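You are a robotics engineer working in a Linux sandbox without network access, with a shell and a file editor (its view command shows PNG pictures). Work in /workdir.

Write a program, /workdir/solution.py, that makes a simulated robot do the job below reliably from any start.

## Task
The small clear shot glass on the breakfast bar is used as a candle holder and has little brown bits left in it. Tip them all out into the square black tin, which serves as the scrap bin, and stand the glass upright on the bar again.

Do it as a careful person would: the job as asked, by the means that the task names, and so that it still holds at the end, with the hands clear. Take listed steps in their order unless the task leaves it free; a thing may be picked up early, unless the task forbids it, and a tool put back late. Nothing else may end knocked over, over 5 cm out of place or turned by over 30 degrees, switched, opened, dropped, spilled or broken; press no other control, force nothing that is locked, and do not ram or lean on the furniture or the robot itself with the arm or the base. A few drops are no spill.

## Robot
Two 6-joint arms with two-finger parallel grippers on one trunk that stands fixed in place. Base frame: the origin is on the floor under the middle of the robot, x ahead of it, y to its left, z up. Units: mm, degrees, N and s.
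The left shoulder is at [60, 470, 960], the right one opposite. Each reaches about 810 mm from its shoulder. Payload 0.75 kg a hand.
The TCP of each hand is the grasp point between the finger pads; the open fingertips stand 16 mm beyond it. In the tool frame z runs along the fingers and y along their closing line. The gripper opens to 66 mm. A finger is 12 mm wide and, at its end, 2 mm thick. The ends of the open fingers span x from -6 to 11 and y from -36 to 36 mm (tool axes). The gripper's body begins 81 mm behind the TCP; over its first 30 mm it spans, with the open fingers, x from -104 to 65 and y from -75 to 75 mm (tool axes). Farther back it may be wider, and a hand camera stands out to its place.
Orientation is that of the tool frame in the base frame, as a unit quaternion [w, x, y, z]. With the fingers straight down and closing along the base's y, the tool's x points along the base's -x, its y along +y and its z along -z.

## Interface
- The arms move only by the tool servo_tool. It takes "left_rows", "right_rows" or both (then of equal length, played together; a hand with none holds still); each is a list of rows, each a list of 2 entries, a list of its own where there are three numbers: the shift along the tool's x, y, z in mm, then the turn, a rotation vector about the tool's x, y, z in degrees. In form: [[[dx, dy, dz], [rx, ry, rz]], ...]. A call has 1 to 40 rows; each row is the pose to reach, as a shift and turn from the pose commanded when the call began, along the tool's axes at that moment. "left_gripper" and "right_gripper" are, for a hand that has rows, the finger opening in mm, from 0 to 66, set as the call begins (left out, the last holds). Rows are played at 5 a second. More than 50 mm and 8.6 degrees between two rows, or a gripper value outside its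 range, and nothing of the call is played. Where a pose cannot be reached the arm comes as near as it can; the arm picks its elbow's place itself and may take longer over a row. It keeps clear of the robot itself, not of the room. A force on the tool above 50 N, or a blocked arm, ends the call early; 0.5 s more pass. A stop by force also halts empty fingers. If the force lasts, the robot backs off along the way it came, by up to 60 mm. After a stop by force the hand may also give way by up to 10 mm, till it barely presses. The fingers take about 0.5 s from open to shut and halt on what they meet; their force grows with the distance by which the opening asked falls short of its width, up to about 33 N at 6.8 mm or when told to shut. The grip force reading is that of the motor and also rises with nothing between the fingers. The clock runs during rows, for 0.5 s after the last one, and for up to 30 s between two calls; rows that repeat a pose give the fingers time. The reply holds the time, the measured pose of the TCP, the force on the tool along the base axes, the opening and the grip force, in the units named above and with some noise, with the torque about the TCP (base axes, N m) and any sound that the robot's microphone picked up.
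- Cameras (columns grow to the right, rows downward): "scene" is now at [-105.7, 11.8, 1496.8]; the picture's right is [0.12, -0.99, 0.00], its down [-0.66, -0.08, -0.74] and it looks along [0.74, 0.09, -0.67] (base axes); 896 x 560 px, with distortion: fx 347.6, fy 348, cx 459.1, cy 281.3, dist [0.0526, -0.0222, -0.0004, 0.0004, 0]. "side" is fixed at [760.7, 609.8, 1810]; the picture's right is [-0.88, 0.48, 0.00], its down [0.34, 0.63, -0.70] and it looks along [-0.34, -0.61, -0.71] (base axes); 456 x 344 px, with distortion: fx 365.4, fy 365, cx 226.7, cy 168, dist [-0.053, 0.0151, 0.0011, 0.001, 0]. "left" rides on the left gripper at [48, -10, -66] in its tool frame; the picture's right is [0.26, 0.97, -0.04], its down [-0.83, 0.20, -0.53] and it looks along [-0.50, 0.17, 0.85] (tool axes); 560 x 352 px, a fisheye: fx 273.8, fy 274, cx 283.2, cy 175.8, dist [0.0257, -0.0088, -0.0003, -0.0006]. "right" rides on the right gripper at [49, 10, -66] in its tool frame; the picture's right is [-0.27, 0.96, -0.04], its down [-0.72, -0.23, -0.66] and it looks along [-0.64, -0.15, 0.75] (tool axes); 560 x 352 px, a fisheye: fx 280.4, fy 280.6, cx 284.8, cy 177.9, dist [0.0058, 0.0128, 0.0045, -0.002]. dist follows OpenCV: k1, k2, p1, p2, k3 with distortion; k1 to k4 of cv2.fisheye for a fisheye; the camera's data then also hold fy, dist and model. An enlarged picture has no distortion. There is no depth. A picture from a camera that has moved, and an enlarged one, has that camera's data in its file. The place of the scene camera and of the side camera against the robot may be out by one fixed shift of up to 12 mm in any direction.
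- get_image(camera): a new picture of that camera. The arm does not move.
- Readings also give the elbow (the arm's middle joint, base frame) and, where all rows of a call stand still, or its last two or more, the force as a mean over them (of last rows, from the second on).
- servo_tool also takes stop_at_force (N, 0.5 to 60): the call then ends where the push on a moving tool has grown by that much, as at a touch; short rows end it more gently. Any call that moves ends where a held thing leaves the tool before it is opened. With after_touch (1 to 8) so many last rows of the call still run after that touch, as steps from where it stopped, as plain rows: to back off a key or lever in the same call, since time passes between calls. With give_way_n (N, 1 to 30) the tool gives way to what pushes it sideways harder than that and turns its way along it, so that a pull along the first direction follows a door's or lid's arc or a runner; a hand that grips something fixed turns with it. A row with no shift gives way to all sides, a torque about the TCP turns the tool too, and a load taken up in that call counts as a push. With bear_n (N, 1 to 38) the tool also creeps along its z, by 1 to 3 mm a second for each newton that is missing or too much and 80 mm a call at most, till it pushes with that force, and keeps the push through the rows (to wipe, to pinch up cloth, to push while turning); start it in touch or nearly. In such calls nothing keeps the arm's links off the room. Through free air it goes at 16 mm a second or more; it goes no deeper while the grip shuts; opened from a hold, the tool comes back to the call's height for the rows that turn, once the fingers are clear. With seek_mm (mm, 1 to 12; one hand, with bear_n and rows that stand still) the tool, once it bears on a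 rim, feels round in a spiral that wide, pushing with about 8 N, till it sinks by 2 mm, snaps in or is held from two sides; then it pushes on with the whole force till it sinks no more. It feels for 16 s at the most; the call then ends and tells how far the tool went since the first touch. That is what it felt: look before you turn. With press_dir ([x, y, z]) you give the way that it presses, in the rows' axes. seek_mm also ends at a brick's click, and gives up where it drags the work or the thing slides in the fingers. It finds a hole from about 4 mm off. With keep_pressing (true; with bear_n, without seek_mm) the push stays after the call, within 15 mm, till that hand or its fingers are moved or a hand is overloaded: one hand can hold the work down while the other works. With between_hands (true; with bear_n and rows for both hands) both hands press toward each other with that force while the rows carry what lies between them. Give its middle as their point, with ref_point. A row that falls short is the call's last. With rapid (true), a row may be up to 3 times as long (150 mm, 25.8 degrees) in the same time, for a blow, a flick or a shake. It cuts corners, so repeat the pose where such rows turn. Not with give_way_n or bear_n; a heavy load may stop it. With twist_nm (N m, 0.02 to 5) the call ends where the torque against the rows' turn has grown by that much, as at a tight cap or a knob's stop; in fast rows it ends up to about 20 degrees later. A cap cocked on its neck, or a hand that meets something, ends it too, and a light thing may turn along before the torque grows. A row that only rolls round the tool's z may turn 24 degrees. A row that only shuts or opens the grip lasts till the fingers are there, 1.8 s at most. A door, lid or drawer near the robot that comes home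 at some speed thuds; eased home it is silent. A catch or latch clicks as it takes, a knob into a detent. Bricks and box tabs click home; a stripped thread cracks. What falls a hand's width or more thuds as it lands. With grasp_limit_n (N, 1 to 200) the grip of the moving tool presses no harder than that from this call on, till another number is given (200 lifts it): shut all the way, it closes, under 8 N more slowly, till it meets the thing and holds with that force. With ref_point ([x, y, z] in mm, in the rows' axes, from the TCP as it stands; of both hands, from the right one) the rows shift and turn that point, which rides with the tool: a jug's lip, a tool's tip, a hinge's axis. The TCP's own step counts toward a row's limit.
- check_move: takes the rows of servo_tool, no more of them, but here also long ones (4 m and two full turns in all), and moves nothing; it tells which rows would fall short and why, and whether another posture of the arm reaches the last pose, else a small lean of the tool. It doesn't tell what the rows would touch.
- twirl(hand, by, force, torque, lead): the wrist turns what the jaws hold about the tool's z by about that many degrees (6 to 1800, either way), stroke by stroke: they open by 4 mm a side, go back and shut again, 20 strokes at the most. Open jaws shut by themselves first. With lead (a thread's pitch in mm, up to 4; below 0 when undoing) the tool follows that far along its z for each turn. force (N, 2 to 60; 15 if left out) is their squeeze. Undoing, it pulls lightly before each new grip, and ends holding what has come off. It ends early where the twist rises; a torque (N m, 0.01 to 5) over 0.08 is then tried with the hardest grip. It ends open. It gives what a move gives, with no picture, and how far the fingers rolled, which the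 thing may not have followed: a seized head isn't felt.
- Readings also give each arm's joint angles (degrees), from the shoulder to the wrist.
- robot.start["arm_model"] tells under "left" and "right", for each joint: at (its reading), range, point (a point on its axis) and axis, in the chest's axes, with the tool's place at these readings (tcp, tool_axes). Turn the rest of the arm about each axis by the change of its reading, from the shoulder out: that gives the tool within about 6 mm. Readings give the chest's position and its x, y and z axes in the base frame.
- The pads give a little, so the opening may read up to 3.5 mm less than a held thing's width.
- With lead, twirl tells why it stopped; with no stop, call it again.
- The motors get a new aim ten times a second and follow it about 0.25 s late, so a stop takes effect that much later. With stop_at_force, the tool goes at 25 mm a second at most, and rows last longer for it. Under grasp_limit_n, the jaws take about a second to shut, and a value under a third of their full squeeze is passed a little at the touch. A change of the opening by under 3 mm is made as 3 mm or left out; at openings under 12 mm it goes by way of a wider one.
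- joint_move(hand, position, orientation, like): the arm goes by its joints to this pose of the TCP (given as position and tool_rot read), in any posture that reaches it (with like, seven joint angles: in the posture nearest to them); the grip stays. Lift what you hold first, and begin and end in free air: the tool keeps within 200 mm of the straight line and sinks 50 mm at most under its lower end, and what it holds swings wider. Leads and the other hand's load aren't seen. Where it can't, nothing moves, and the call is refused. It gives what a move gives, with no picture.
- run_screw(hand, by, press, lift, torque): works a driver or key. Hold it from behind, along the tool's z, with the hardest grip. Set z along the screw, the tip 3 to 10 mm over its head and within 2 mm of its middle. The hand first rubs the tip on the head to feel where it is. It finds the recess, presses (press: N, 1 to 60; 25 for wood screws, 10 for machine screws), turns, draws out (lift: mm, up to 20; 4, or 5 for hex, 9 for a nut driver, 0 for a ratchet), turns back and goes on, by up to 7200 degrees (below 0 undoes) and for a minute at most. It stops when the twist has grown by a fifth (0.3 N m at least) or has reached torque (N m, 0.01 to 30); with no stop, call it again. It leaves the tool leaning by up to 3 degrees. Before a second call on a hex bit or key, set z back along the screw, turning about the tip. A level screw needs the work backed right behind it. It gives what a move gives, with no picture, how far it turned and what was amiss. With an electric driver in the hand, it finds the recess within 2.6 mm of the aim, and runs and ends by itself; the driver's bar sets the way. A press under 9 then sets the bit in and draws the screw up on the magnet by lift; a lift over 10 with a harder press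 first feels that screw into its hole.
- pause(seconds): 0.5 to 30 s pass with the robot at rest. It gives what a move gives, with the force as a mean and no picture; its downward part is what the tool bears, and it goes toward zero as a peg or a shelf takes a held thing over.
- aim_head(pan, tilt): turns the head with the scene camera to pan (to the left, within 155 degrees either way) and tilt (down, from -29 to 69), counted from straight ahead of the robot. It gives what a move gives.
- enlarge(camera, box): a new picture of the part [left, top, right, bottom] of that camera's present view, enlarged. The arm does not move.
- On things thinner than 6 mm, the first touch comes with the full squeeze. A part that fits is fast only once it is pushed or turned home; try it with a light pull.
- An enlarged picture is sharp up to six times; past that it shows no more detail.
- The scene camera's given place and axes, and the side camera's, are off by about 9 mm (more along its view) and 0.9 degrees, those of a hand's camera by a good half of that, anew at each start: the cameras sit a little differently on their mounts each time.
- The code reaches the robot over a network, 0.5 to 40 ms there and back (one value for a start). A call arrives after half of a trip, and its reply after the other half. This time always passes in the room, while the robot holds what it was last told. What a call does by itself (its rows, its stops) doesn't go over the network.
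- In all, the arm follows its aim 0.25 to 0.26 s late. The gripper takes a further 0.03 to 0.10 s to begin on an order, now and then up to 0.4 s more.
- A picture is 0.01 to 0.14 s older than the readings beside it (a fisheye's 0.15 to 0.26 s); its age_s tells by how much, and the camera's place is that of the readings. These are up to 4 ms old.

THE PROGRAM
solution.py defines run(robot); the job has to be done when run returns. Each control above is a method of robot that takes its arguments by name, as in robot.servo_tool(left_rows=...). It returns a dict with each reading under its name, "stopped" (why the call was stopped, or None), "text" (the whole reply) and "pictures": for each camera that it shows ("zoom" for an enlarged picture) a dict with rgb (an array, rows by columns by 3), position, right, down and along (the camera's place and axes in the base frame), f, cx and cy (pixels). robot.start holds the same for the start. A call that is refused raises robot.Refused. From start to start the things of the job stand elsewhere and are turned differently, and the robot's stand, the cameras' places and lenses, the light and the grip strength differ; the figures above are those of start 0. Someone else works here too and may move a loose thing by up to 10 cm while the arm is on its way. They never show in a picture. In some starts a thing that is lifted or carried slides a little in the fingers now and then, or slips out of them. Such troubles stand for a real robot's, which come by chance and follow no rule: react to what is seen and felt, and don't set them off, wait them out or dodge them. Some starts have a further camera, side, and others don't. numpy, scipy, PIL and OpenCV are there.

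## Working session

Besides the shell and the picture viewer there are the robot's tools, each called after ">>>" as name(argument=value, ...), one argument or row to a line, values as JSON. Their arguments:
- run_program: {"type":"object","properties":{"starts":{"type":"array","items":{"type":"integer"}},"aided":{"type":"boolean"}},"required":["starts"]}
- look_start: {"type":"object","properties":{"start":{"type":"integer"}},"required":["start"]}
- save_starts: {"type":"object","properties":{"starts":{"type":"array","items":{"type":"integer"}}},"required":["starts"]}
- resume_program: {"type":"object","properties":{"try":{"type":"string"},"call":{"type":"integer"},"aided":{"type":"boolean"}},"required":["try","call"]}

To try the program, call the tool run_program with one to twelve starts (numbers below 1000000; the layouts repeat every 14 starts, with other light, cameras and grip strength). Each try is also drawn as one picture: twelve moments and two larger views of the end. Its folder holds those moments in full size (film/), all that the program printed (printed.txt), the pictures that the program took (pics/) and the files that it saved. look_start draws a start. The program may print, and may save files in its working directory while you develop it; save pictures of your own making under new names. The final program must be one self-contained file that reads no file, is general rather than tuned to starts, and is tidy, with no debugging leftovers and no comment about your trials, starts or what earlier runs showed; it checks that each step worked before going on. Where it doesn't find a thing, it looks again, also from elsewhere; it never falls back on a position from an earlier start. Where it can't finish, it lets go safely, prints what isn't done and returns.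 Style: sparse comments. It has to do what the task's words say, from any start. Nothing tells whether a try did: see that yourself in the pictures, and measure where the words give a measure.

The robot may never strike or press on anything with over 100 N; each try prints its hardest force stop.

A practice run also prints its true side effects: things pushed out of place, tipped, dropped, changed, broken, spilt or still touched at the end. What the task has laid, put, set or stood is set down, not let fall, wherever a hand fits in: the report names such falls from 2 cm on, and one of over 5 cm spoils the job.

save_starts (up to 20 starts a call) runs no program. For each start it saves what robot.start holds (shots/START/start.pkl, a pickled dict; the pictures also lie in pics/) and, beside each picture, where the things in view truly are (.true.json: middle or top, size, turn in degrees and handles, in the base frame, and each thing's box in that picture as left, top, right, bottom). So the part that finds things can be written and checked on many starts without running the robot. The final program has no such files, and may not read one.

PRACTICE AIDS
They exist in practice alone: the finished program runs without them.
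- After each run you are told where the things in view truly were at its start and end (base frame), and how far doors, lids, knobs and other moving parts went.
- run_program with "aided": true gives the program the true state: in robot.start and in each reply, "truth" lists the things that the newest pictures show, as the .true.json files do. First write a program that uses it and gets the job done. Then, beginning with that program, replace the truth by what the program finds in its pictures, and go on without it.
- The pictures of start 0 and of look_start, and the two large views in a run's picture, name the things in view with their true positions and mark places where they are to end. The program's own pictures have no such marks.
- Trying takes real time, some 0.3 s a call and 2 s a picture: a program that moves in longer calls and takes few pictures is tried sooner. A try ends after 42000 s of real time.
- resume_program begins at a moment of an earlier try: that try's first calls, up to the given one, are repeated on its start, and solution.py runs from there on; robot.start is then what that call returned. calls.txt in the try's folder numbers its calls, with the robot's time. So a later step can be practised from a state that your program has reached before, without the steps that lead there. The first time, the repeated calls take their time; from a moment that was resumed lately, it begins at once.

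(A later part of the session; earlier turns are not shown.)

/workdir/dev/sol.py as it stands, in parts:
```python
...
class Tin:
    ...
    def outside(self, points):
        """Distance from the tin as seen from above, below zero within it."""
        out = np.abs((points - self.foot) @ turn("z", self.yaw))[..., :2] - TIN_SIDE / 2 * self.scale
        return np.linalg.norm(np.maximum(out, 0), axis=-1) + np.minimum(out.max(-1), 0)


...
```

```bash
            builtins.print("%3d" % len(log), str(a[0])[4:], *a[1:], file=out, flush=True)
        else:
            builtins.print(*a); builtins.print("%3d" % len(log), "PRINT", *a, file=out, flush=True)
    globals()["print"] = dbg
    np.set_printoptions(suppress=True, legacy="1.25")
    class Spy:
        start, Refused = robot.start, robot.Refused
        def __getattr__(self, name):
            def call(**kw):
                r = getattr(robot, name)(**kw)
                log.append((name, kw, {k: v for k, v in r.items() if k != "pictures"}))
                if r.get("stopped"): dbg("DBG STOPPED", r["stopped"])
                for line in r["text"].split("\n"):
                    if name in ("servo_tool", "pause") and not line.startswith(("t:", "left_", "right_", "chest", "head", "left joints", "right joints")): dbg("DBG TEXT", line[:200])
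                if name == "get_image" and "truth" in r:
                    for o in r["truth"]:
                        if o["name"] == "shot glass": dbg("DBG    true", o["centre"][:2], o["foot_top_z"], o["tilt"])
                return r
            return call
    try:
        _run(Spy())
    finally:
        pickle.dump(log, open("log.pkl", "wb"))
E
cat > build.sh <<'E'
cd /workdir
if [ "$1" = final ]; then cat src/[a-e]_*.py | grep -v 'print("DBG' > solution.py; else cat src/[a-e]_*.py src/z_dev.py > solution.py; fi
cat src/[a-e]_*.py > dev/sol.py
python3 -m py_compile solution.py
E
sh build.sh; cat > dev/t7.py <<'E'
import pickle,sys,json,time
sys.path.insert(0,'dev')
from mont import mont
from sol import *
import sol
sol.print=lambda *a:None
ims=[]
for i in range(40):
    s=pickle.load(open(f'shots/{i}/start.pkl','rb')); T={o['name']:o for o in json.load(open(f'shots/{i}/pics/000_scene.true.json'))['things']}
    class Rb:
        start=s
        def get_image(self,camera): return s
    J=Job(Rb()); V=J.scene()
    t=T['brownie tin']; c=at_height(t['centre'],t['foot_top_z'][0])
    J.tin=tin=find_tin(V) or Tin(c,t['yaw'],t['size'][0]/200)
    g=T['shot glass']; gr=at_height(g['centre'],g['foot_top_z'][1])
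    z,sc=(tin.foot[2],tin.scale)
    C=glass_candidates(V,at_height(c,z+55*sc),650,1.5,[sc*.96,sc*1.04])
    G=C[0][1]; sh=gr-G.rim
    if np.linalg.norm(sh)>80: print(i,'hidden'); continue
    V.p+=sh; tin.foot=tin.foot+sh; J.glass=Glass(gr,sc,UP); t0=time.time(); J.map_bar(V); t1=time.time()
    if i<14:
        try: P=J.plan(J.arms)
        except Unfinished as e: print(i,e); continue
        p,R=J.grip_pose(P.arm,J.glass,P.pitch,P.slant)
        print(i,'%.1f %.1f'%(t1-t0,time.time()-t1),round(P.cost,1),P.arm.hand,P.pitch,P.slant,P.spot,P.arm.posture(p,R).round(),np.round(J.best_pour(P.arm,J.glass.carried(-p@R,R.T),np.sign(P.slant)),1) if P.spot is None else '')
    B=J.bar; im=V.look_up(V.rgb,B.grid)[...,::-1].copy()
    im[...,2]=np.where(B.heights>0,np.clip(100+B.heights*1.3,0,255),im[...,2]); im[np.abs(B.inset(B.grid))<3]=(0,255,0)
    if i<14:
        for q in p+J.hand_points(P.arm,R,66):
            a=((q-B.grid[0,0])/5).round().astype(int); im[a[0],a[1]]=(255,255,0)
    ims.append(np.ascontiguousarray(im[::-1,::-1][20:-20,20:-20]))
mont(ims[:35],7,'dev/m1.png',(240,240))
E
python3 dev/t7.py
```

```text
0 0.2 1.2 3.5 right 39 -14 None [  17.   30.   26.  -19.   45. -155.] [  2. -14.  36.]
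1 0.2 0.6 9.2 right 45 14 [612.75 -30.75 862.75] [ 17.  24.  33.  20.  38. 152.] 
2 0.2 1.1 4.7 right 39 -22 None [  34.   36.   47.  -37.   38. -131.] [  3.5 -14.    8. ]
3 0.2 1.1 1.7 right 45 -32 None [ -1.  96. 125. -54.  42. -93.] [  1.5 -22.   36. ]
4 0.2 0.6 2.5 left 45 45 None [-17.  61.  99.  61.  44.  77.] [ 2.2 32.  36. ]
5 0.2 1.1 2.3 right 45 22 None [  5.  31.  45.  32.  38. 134.] [ 2.1 32.  36. ]
6 0.2 1.0 1.5 right 45 -22 None [  17.   60.   78.  -35.   36. -129.] [  1.4 -22.   36. ]
7 0.2 1.1 1.5 right 45 32 None [-14.  70.  93.  47.  42. 108.] [ 1.3 14.  36. ]
8 0.2 1.1 2.6 right 45 14 None [ 19.  21.  25.  18.  43. 154.] [ 2.1 22.  36. ]
9 0.2 0.6 2.5 right 45 45 None [-46.  66. 111.  67.  43.  67.] [ 2.2 32.  36. ]
10 0.2 0.6 2.8 right 45 45 None [-44.  58. 103.  68.  42.  68.] [ 2.3 45.  36. ]
11 0.2 1.2 4.3 right 39 -9 None [  20.   17.   22.  -15.   36. -160.] [  2.4 -22.   36. ]
12 0.2 1.1 2.4 right 45 -32 None [  0.  56.  90. -59.  34. -94.] [  2.1 -22.   36. ]
13 0.2 0.7 2.6 right 45 45 None [-24.  61. 106.  68.  42.  67.] [ 2.2 45.  36. ]
26 hidden
32 hidden
36 hidden
```

View /workdir/dev/m1.png

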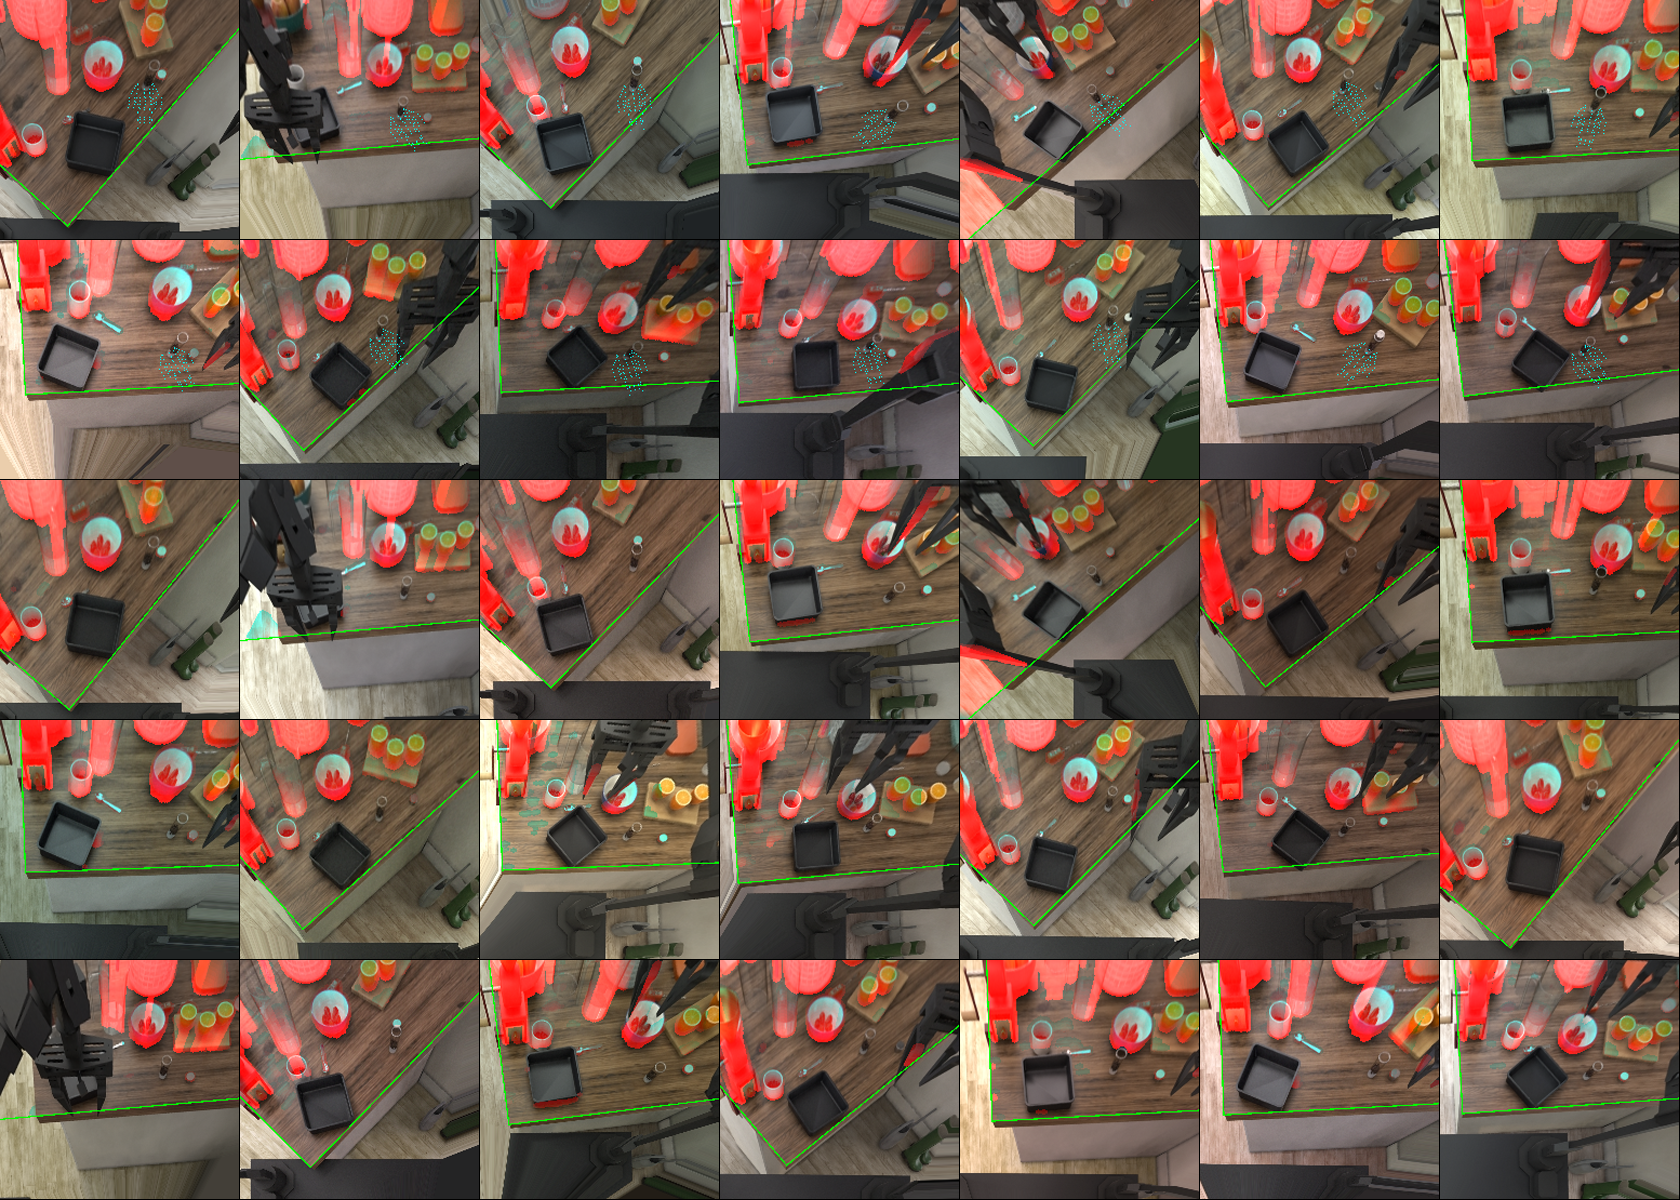

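```bash
cd /workdir && sh build.sh
```

```text
(no output)
```

>>> run_program(
  starts=[0,1,12],
  aided=true,
)

```text
start 0: the program crashed; ended at 73 s after 65 calls; force stops 0; side effects: shot glass is still touched; picture: runs/006_start0/film.png
truly, at the start (base frame, mm): shot glass middle [755.0, -309.0, 997.0], turned -163.0 degrees; brownie tin middle [442.0, -69.0, 989.0], turned -11.0 degrees; coffee mill crank middle [340.0, 416.0, 1033.0], turned to 0.0 degrees (shut 0.0, open 360.0); grounds drawer middle [434.0, 327.0, 991.0], slid to 0.0 (shut 0.0, open 80.0); apple middle [599.0, 477.0, 1013.0], turned -38.0 degrees; bean ramekin middle [457.0, 198.0, 992.0], turned -31.0 degrees; fruit bowl middle [641.0, 492.0, 1006.0], turned -40.0 degrees; orange middle [650.0, 535.0, 1016.0]; apple middle [676.0, 466.0, 1011.0], turned -40.0 degrees
truly, at the end (base frame, mm): shot glass middle [491.0, -64.0, 1082.0], turned -133.0 degrees; brownie tin middle [442.0, -69.0, 989.0], turned -11.0 degrees; coffee mill crank middle [340.0, 416.0, 1033.0], turned to 0.0 degrees (shut 0.0, open 360.0); teaspoon middle [602.0, 14.0, 972.0], turned 29.0 degrees; grounds drawer middle [434.0, 327.0, 991.0], slid to 0.0 (shut 0.0, open 80.0); bean ramekin middle [457.0, 198.0, 992.0], turned -31.0 degrees; strawberry middle [769.0, -82.0, 989.0], turned 146.0 degrees; strawberry middle [770.0, -113.0, 989.0], turned -142.0 degrees; water jug middle [740.0, 99.0, 1045.0], turned -166.0 degrees; berry bowl middle [791.0, -97.0, 993.0], turned 2.0 degrees; strawberry middle [798.0, -70.0, 989.0], turned 74.0 degrees; apple middle [599.0, 477.0, 1013.0], turned -38.0 degrees; strawberry middle [800.0, -122.0, 989.0], turned -70.0 degrees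; strawberry middle [818.0, -96.0, 989.0], turned 2.0 degrees; fruit bowl middle [641.0, 492.0, 1006.0], turned -40.0 degrees; orange middle [650.0, 535.0, 1016.0]
truly, parts that move: coffee mill crank turns from 0 (shut) to 360 (open) degrees: 0 at the start, 0 to 0 on the way, 0 at the end; grounds drawer slides from 0 (shut) to 80 (open) mm: 0 at the start, 0 to 0 on the way, 0 at the end
Traceback (most recent call last):
  File "solution.py", line 1035, in run
    _run(Spy())
    ~~~~^^^^^^^
  File "solution.py", line 1006, in run
    Job(robot).do()
    ~~~~~~~~~~~~~^^
  File "solution.py", line 1000, in do
    self.attempt()
    ~~~~~~~~~~~~^^
  File "solution.py", line 990, in attempt
    self.pour(arm, side)
    ~~~~~~~~~^^^^^^^^^^^
  File "solution.py", line 937, in pour
    raise Unfinished("the tin could not be made out under the hand")
<run_path>.Unfinished: the tin could not be made out under the hand

start 1: the program crashed; ended at 268 s after 176 calls; force stops 0; side effects: shot glass is still touched; picture: runs/006_start1/film.png
truly, at the start (base frame, mm): shot glass middle [729.0, -227.0, 889.0], turned 104.0 degrees; brownie tin middle [695.0, 172.0, 882.0], turned 20.0 degrees
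truly, at the end (base frame, mm): shot glass middle [724.0, 148.0, 964.0], turned 142.0 degrees; brownie tin middle [695.0, 172.0, 882.0], turned 20.0 degrees; bean ramekin middle [866.0, 243.0, 884.0], turned -51.0 degrees; teaspoon middle [857.0, 9.0, 866.0], turned 23.0 degrees; water jug middle [961.0, 17.0, 932.0], turned 102.0 degrees; grounds drawer middle [940.0, 320.0, 883.0], slid to 0.0 (shut 0.0, open 71.0); strawberry middle [910.0, -132.0, 881.0], turned 127.0 degrees; coffee mill crank middle [939.0, 435.0, 921.0], turned to 0.0 degrees (shut 0.0, open 360.0); strawberry middle [938.0, -132.0, 881.0], turned 55.0 degrees; strawberry middle [902.0, -160.0, 881.0], turned -161.0 degrees; berry bowl middle [925.0, -152.0, 885.0], turned -89.0 degrees; strawberry middle [947.0, -158.0, 881.0], turned -17.0 degrees; strawberry middle [926.0, -175.0, 881.0], turned -89.0 degrees; apple middle [1137.0, 305.0, 904.0], turned -84.0 degrees
truly, parts that move: grounds drawer slides from 0 (shut) to 71 (open) mm: 0 at the start, 0 to 0 on the way, 0 at the end; coffee mill crank turns from 0 (shut) to 360 (open) degrees: 0 at the start, 0 to 0 on the way, 0 at the end
Traceback (most recent call last):
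  File "solution.py", line 1035, in run
    _run(Spy())
    ~~~~^^^^^^^
  File "solution.py", line 1006, in run
    Job(robot).do()
    ~~~~~~~~~~~~~^^
  File "solution.py", line 1000, in do
    self.attempt()
    ~~~~~~~~~~~~^^
  File "solution.py", line 990, in attempt
    self.pour(arm, side)
    ~~~~~~~~~^^^^^^^^^^^
  File "solution.py", line 935, in pour
    sure = self.find_tin_below(arm)
  File "solution.py", line 919, in find_tin_below
    raise Unfinished("the tin is no longer in sight")
<run_path>.Unfinished: the tin is no longer in sight

start 12: the program crashed; ended at 58 s after 31 calls; force stops 0; side effects: shot glass tipped; something was spilt; picture: runs/006_start12/film.png
truly, at the start (base frame, mm): shot glass middle [585.0, -560.0, 901.0], turned 115.0 degrees; brownie tin middle [502.0, -112.0, 894.0], turned 68.0 degrees
truly, at the end (base frame, mm): shot glass middle [652.0, -172.0, 894.0], turned 105.0 degrees; brownie tin middle [488.0, -104.0, 894.0], turned 66.0 degrees; teaspoon middle [663.0, -259.0, 878.0], turned -31.0 degrees; bean ramekin middle [706.0, -39.0, 897.0], turned -112.0 degrees; grounds drawer middle [749.0, 63.0, 895.0], slid to 0.0 (shut 0.0, open 72.0); water jug middle [837.0, -269.0, 945.0], turned 78.0 degrees; strawberry middle [720.0, -441.0, 894.0], turned 96.0 degrees; strawberry middle [698.0, -461.0, 894.0], turned 168.0 degrees; berry bowl middle [722.0, -466.0, 897.0], turned -120.0 degrees; strawberry middle [743.0, -457.0, 894.0], turned 23.0 degrees; coffee mill crank middle [745.0, 180.0, 933.0], turned to 0.0 degrees (shut 0.0, open 360.0); strawberry middle [710.0, -486.0, 894.0], turned -120.0 degrees; strawberry middle [738.0, -483.0, 894.0], turned -48.0 degrees; filter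 jug middle [963.0, -210.0, 971.0], turned -100.0 degrees; filter funnel middle [959.0, -181.0, 1026.0], turned -100.0 degrees; apple middle [950.0, 56.0, 917.0], turned -82.0 degrees
truly, parts that move: grounds drawer slides from 0 (shut) to 72 (open) mm: 0 at the start, 0 to 0 on the way, 0 at the end; coffee mill crank turns from 0 (shut) to 360 (open) degrees: 0 at the start, 0 to 0 on the way, 0 at the end
Traceback (most recent call last):
  File "solution.py", line 1035, in run
    _run(Spy())
    ~~~~^^^^^^^
  File "solution.py", line 1006, in run
    Job(robot).do()
    ~~~~~~~~~~~~~^^
  File "solution.py", line 1000, in do
    self.attempt()
    ~~~~~~~~~~~~^^
  File "solution.py", line 990, in attempt
    self.pour(arm, side)
    ~~~~~~~~~^^^^^^^^^^^
  File "solution.py", line 933, in pour
    self.carry(arm, *path[0])
    ~~~~~~~~~~^^^^^^^^^^^^^^^
  File "solution.py", line 906, in carry
    arm.follow([(at_height(q, z), turned) for (q, turned), z in zip(path, heights)])
    ~~~~~~~~~~^^^^^^^^^^^^^^^^^^^^^^^^^^^^^^^^^^^^^^^^^^^^^^^^^^^^^^^^^^^^^^^^^^^^^^
  File "solution.py", line 560, in follow
    self.learn(*self.play([self.posture(self.within_reach(p, R), R) for p, R in poses[1:]], speed, spin))
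                ~~~~~~~~~^^^^^^^^^^^^^^^^^^^^^^^^^^^^^^^^^^^^^^^^^^^^^^^^^^^^^^^^^^^^^^^^^^^^^^^^^^^^^^^
  File "solution.py", line 551, in play
    if not self.send(poses[first:first + 40]):
           ~~~~~~~~~^^^^^^^^^^^^^^^^^^^^^^^^^
  File "solution.py", line 535, in send
    raise GlassLost("the glass slipped out of the fingers")
<run_path>.GlassLost: the glass slipped out of the fingers
```

```bash
cd /workdir && cat runs/006_start12/dbg.txt; echo; cat runs/006_start0/dbg.txt | head -40; tail -3 runs/006_start12/calls.txt; python3 - <<'E'
import pickle,numpy as np
L=pickle.load(open('runs/006_start12/log.pkl','rb'))
for n,k,r in L[-5:]:
    print(n,len(k.get('right_rows',[])),r.get('t'),r.get('right_position'),r.get('right_gripper_width'),r.get('right_finger_force'),r.get('right_ft_force'))
E
```

```text
  1    true [585.0, -560.0] [875.0, 928.0] 0
  2 spot [ 587. -557.  937.] 0.45 0.68 0.994
  2 map tin [ 515. -110.  884.] 68 0.971 glass [ 587. -558.  937.]
  2 plan 2.3 right 45 -32 None
  7    true [585.0, -560.0] [875.0, 928.0] 0
  7 sight [ 590.  -558.2  937.4] 1.0 1.0 0.93
  8    true [585.0, -560.0] [875.0, 928.0] 0
  8 map tin [ 519. -110.  878.] 68 0.971 glass [ 591. -558.  931.]
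  8 plan 2.3 right 45 32 None
 13    true [585.0, -560.0] [875.0, 928.0] 0
 13 sight [ 580.1 -550.9  931. ] 1.0 1.0 0.933
 13 plan 3.4 right 45 32 None
 17    true [585.0, -560.0] [875.0, 928.0] 0
 17 sight [ 580.5 -550.5  925.8] 1.0 1.0 0.954
 17 pick 120 glass [ 580.5 -550.4  925.1] 0.959 miss [   0.3   -0.6 -117.2] lag [ 0.3  0.4 -3.6]
 20    true [585.0, -560.0] [875.0, 928.0] 0
 20 sight [ 582.8 -551.1  925.1] 1.0 1.0 0.956
 20 pick 80 glass [ 582.8 -551.   924.7] 0.959 miss [  1.1  -1.6 -79.6] lag [ 1.2  0.9 -0.8]
 23    true [585.0, -560.0] [875.0, 928.0] 0
 23 sight [ 584.7 -551.1  924.7] 1.0 0.98 0.965
 23 pick 48 glass [ 584.7 -551.2  925.3] 0.958 miss [  1.8  -0.1 -48.2] lag [ 0.1 -0.   0.9]
 26    true [585.0, -560.0] [875.0, 928.0] 0
 26 sight [ 586.9 -551.9  925.3] 0.6 1.0 0.969
 26 pick 0 glass [ 587.  -552.1  925.9] 0.955 miss [ 2.2 -0.8  1.6] lag [ 0.  -0.1 -0.9]
 29    true [585.0, -560.0] [874.0, 929.0] 2
 29 hold [ 19.5   0.1 -18.3] 1.0 35.6 lag [ 1.1 -0.6 -1.2]
 31 STOPPED stopped in row 35 (right hand): the held thing left the tool; the commanded pose is now the measured one
 31 TEXT stopped in row 35 (right hand): the held thing left the tool; the commanded pose is now the measured one

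  1    true [755.0, -309.0] [968.0, 1027.0] 0
  2 spot [ 723. -324. 1031.] 1.0 0.78 0.965
  2 map tin [432. -86. 972.] 77 1.068 glass [ 721. -325. 1031.]
  2 plan 1.5 right 45 -14 None
  7    true [755.0, -309.0] [968.0, 1027.0] 0
  7 sight [ 750.4 -312.7 1030.7] 0.98 1.0 1.015
  8    true [755.0, -309.0] [968.0, 1027.0] 0
  9 spot [ 723. -324. 1031.] 1.0 0.8 0.963
  9 map tin [464. -72. 964.] 77 1.068 glass [ 754. -311. 1023.]
  9 plan 3.1 right 42 -14 None
 12    true [755.0, -309.0] [968.0, 1027.0] 0
 12 sight [ 751.7 -310.4 1022.7] 1.0 1.0 1.061
 12 pick 120 glass [ 751.7 -310.4 1022.9] 1.06 miss [  34.6   12.2 -118.4] lag [ 1.8  0.1 -1.5]
 18    true [755.0, -309.0] [968.0, 1027.0] 0
 18 sight [ 753.9 -308.1 1022.9] 1.0 1.0 1.07
 18 pick 80 glass [ 753.6 -308.3 1024.4] 1.057 miss [ 13.7   5.9 -75.1] lag [ 5.7  1.4 -3.3]
 25    true [755.0, -309.0] [968.0, 1027.0] 0
 25 sight [ 754.  -307.2 1024.4] 1.0 1.0 1.061
 25 pick 48 glass [ 753.9 -307.2 1025.1] 1.054 miss [  8.4   2.4 -57.3] lag [-0.7  0.8 10.1]
 32    true [755.0, -309.0] [968.0, 1027.0] 0
 32 sight [ 755.4 -305.6 1025.1] 0.45 1.0 1.033
 32 pick 0 glass [ 755.7 -305.4 1024.2] 1.055 miss [1.6 2.5 0.4] lag [ 0.2 -0.6 -1.4]
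 35    true [755.0, -310.0] [968.0, 1027.0] 0
 35 hold [ 21.   -0.7 -16.6] 0.98 40.7 lag [-0.9  0.2 -2.3]
 40    true [497.0, -60.0] [1050.0, 1110.0] 0
 40 hold [ 21.   -0.4 -16.7] 0.97 40.7 lag [-0.2 -1.2  1.7]
 40 tin below [462. -72. 964.] 77 0.0 was [464. -72. 964.] 77
 41    true [497.0, -60.0] [1050.0, 1110.0] 0
 46    true [503.0, -61.0] [1048.0, 1108.0] 1
 46 hold [ 21.1  -0.4 -16.9] 0.98 40.7 lag [-1.5  0.3 -1.2]
 46 tin below [464. -72. 964.] 77 0.0 was [472. -74. 964.] 78
 47    true [503.0, -61.0] [1048.0, 1108.0] 1
 52    true [477.0, -71.0] [1053.0, 1112.0] 1
 52 hold [ 20.8  -0.7 -17. ] 0.98 40.7 lag [-1.2 -0.1  2.4]
 52 tin below [446. -71. 964.] 79 0.0 was [472. -74. 964.] 77
 53    true [477.0, -71.0] [1053.0, 1112.0] 1
 58    true [504.0, -56.0] [1049.0, 1109.0] 1
 58 hold [ 21.2  -0.5 -16.9] 0.98 40.7 lag [ 1.5 -0.3 -1.2]
 58 tin below [466. -73. 964.] 87 0.0 was [471. -73. 964.] 78
 59    true [504.0, -56.0] [1049.0, 1109.0] 1
29 47.8 s get_image
30 49.9 s servo_tool
31 57.9 s servo_tool
servo_tool 3 46.8 [586.5, -551.5, 899.5] 35.6 20.9 [0.9, 0.6, 5.4]
pause 0 47.8 [586.5, -551.5, 899.5] 35.6 21.1 [1.4, -0.5, 5.5]
get_image 0 None None None None None
servo_tool 7 49.9 [585.8, -552.2, 910.7] 35.6 20.5 [1.1, 1.4, -9.8]
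servo_tool 40 57.9 [563.9, -138.1, 955.0] 0.0 17.0 [-0.3, 0.4, -1.4]
```

View /workdir/runs/006_start12/film.png

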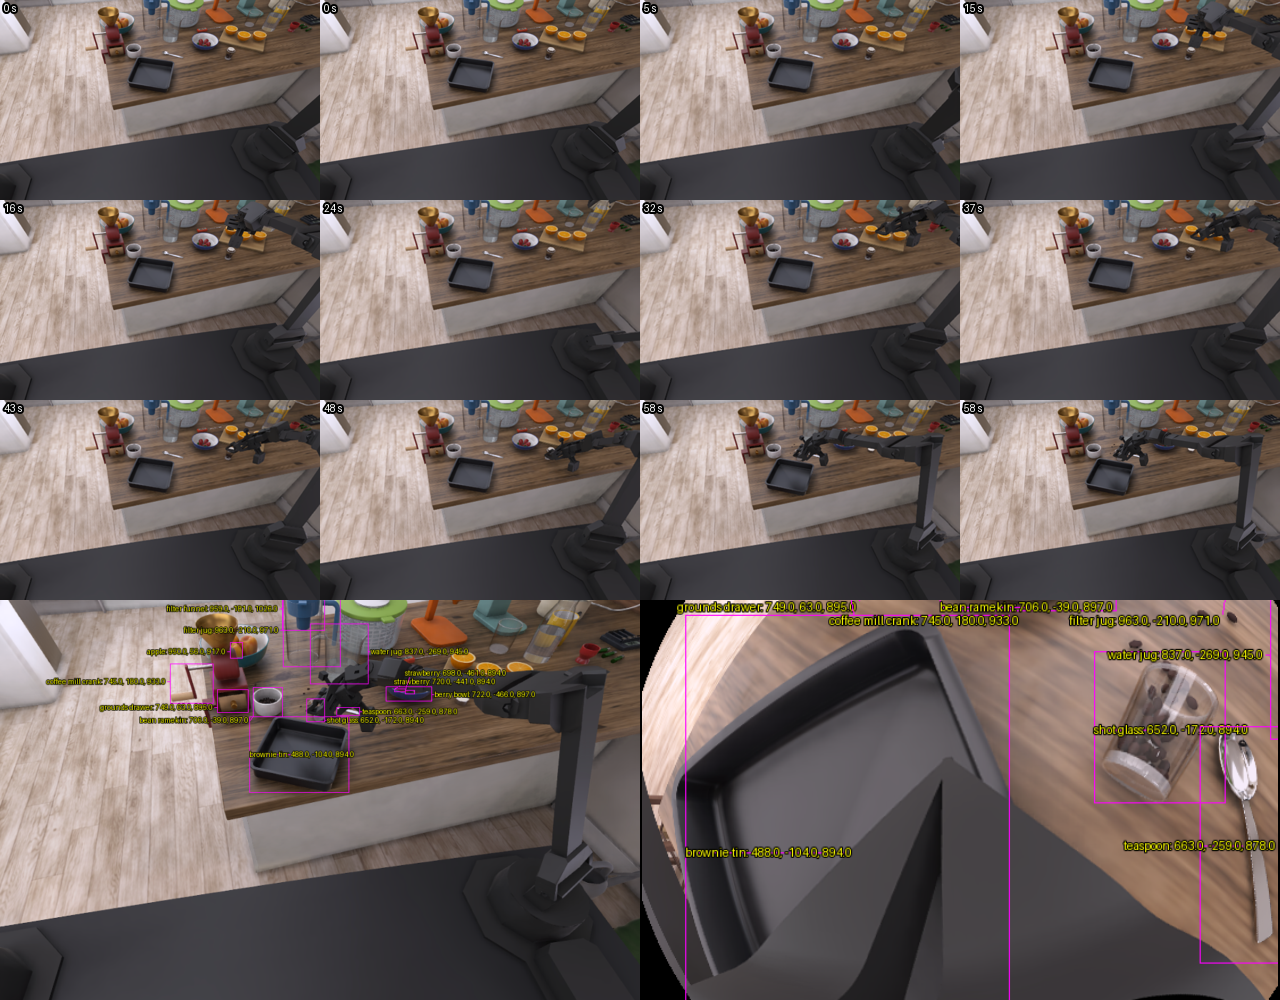

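```bash
cd /workdir && python3 - <<'E'
import pickle,numpy as np,sys
sys.path.insert(0,'dev')
from sol import *
L=pickle.load(open('runs/006_start12/log.pkl','rb'))
s=pickle.load(open('shots/12/start.pkl','rb'))
w,x,y,z=s['right_tool_rot']; p=np.array(s['right_position']); R=Rotation.from_quat([x,y,z,w]).as_matrix()
tin=Tin(np.array([502,-112,875.]),68,.965)
for i,(n,k,r) in enumerate(L):
    if 'right_rows' in k:
        P=[(p+R@a,R@Rotation.from_rotvec(b,degrees=True).as_matrix()) for a,b in k['right_rows']]
        p,R=P[-1]
        if i>=20: print(i+1,p.round(1),r['right_position'])
        if i==30:
            for j,(q,RR) in enumerate(P[14:],15): print(j,q.round(),round(tin.outside(q)),end=' | ')
E
grep -v 'true\|sight' runs/006_start1/dbg.txt | head -70
```

```text
21 [ 583.6 -548.7  946.1] [583.6, -550.8, 948.9]
24 [ 585.  -549.3  898. ] [585.4, -551.0, 900.1]
27 [ 585.  -549.3  898. ] [586.5, -551.5, 899.5]
30 [ 589.2 -552.   936.9] [585.8, -552.2, 910.7]
31 [540.3 -83.4 966.1] [563.9, -138.1, 955.0]
15 [ 617. -334.  927.] 115 | 16 [ 616. -324.  927.] 106 | 17 [ 615. -314.  927.] 97 | 18 [ 614. -304.  929.] 88 | 19 [ 612. -293.  930.] 80 | 20 [ 610. -283.  948.] 71 | 21 [ 608. -272.  963.] 64 | 22 [ 606. -262.  970.] 57 | 23 [ 604. -252.  976.] 51 | 24 [ 601. -242.  982.] 44 | 25 [ 599. -232.  988.] 38 | 26 [ 596. -222.  977.] 32 | 27 [ 594. -211.  966.] 26 | 28 [ 591. -201.  966.] 20 | 29 [ 588. -191.  966.] 13 | 30 [ 585. -181.  966.] 6 | 31 [ 581. -171.  966.] -1 | 32 [ 577. -161.  966.] -8 | 33 [ 573. -151.  966.] -15 | 34 [ 569. -142.  966.] -23 | 35 [ 565. -132.  966.] -31 | 36 [ 560. -122.  966.] -39 | 37 [ 556. -112.  966.] -47 | 38 [ 551. -103.  966.] -55 | 39 [546. -93. 966.] -62 | 40 [540. -83. 966.] -56 |   4 spot [ 704. -196.  932.] 0.93 0.93 0.945
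  4 map tin [682. 193. 879.] 21 0.965 glass [ 703. -196.  932.]
  4 plan 6.4 right 45 -14 [612.48633328 -21.43178487 878.56720153]
 12 spot [ 706. -195.  932.] 1.0 0.95 0.946
 12 map tin [708. 158. 861.] 21 0.965 glass [ 729. -230.  914.]
 12 plan 10.0 right 45 14 [628.65152314 -26.10105765 860.72135423]
 19 plan 11.2 right 42 22 [628.65152314 -26.10105765 860.72135423]
 22 pick 120 glass [ 726.9 -231.1  905.9] 0.939 miss [   2.3   -1.8 -118.8] lag [-1.3 -3.3 -2.1]
 25 pick 80 glass [ 726.  -219.7  905.2] 0.94 miss [ -5.1  13.1 -73.4] lag [ 4.2 -1.7 -7.3]
 29 pick 80 glass [ 726.5 -220.3  906.3] 0.939 miss [  0.6  -4.7 -76.3] lag [-0.1  4.1 -2.6]
 36 pick 48 glass [ 726.8 -218.1  905.3] 0.941 miss [  0.9   1.6 -45.8] lag [-0.7  0.6 -3.2]
 43 pick 0 glass [ 727.2 -214.6  905.7] 0.94 miss [0.2 4.  2.9] lag [ 0.2 -0.5 -2.5]
 46 pick 0 glass [ 727.2 -215.   905.9] 0.939 miss [ 0.8 -0.7  1. ] lag [-0.7  0.3 -0.8]
 49 hold [ 13.4   0.1 -15.3] 1.0 35.0 lag [0.7 1.3 3. ]
 53 hold [ 13.6   0.  -15.3] 1.0 35.0 lag [-3.3  0.9  0.3]
 55 down -6 -0.9
 56 down -3 -1.2
 57 down 0 -0.8
 58 down 3 1.9
 59 down 6 5.2
 60 down 9 8.1
 69 spot [638. -45. 914.] 0.99 0.98 0.943
 69 map tin [708. 158. 861.] 21 0.965 glass [637. -45. 914.]
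 69 plan 9.9 right 45 14 [622.50178498 -23.55048703 860.72135423]
 74 plan 12.0 right 42 14 [622.50178498 -23.55048703 860.72135423]
 78 pick 120 glass [636.4 -42.6 905.1] 0.938 miss [   4.5  -11.9 -114.9] lag [ 0.   4.1 -3.7]
 83 pick 120 glass [634.6 -38.9 904.5] 0.937 miss [  -1.6    2.9 -117.2] lag [-0.3  0.8 -3.3]
 86 pick 80 glass [631.4 -30.6 903.9] 0.94 miss [ -1.4   6.9 -80.9] lag [-1.7  1.4  0.2]
 89 pick 80 glass [631.8 -30.2 904.5] 0.939 miss [  3.8   0.  -77.9] lag [-3.4  0.4 -1.4]
 96 pick 48 glass [631.3 -28.1 904.4] 0.939 miss [  0.5   1.8 -47.3] lag [-1.   0.3 -0.9]
103 pick 0 glass [630.9 -24.8 904.6] 0.939 miss [0.  2.9 1.4] lag [-0.5  0.4 -1.2]
106 hold [ 18.6  -0.2 -15.2] 1.0 35.3 lag [-0.2  0.5 -1.3]
110 hold [ 18.8  -0.5 -15.7] 0.98 35.3 lag [-1.3 -0.4 -3.6]
115 down -6 3.4
116 down -3 5.8
117 down 0 8.0
118 down 3 4.2
119 down 6 6.7
128 spot [634. -42. 914.] 1.0 0.98 0.947
128 map tin [707. 158. 861.] 21 0.961 glass [632. -42. 914.]
128 plan 9.9 right 42 14 [629.58761391 -22.33251546 860.72135423]
133 plan 7.6 left 36 9 None
140 plan 6.7 left 36 9 None
147 pick 120 glass [631.3 -27.  909.7] 0.943 miss [  11.   -10.  -108.2] lag [  2.3  -2.7 -11.1]
150 pick 80 glass [632.4 -26.9 909.2] 0.943 miss [  6.6  -4.2 -82.2] lag [ 0.6 -1.5  1.7]
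157 pick 48 glass [633.  -26.4 908.8] 0.945 miss [  1.5  -1.9 -48.3] lag [ 1.4  0.2 -0.2]
164 pick 0 glass [634.2 -26.9 908.9] 0.946 miss [ 1.2  0.2 -3.8] lag [ 0.  -0.7  3.9]
167 pick 0 glass [634.2 -26.6 909.1] 0.945 miss [ 1.3 -0.  -1.2] lag [-1.3  0.4  1.4]
170 hold [ 19.   -0.2 -13.5] 1.0 35.3 lag [-1.2  0.8 -2.8]
175 hold [ 18.7   0.  -13.8] 1.0 35.3 lag [-0.3 -1.6 -6.9]
175 tin below [699. 175. 861.] 21 0.0 was [707. 158. 861.] 21
```

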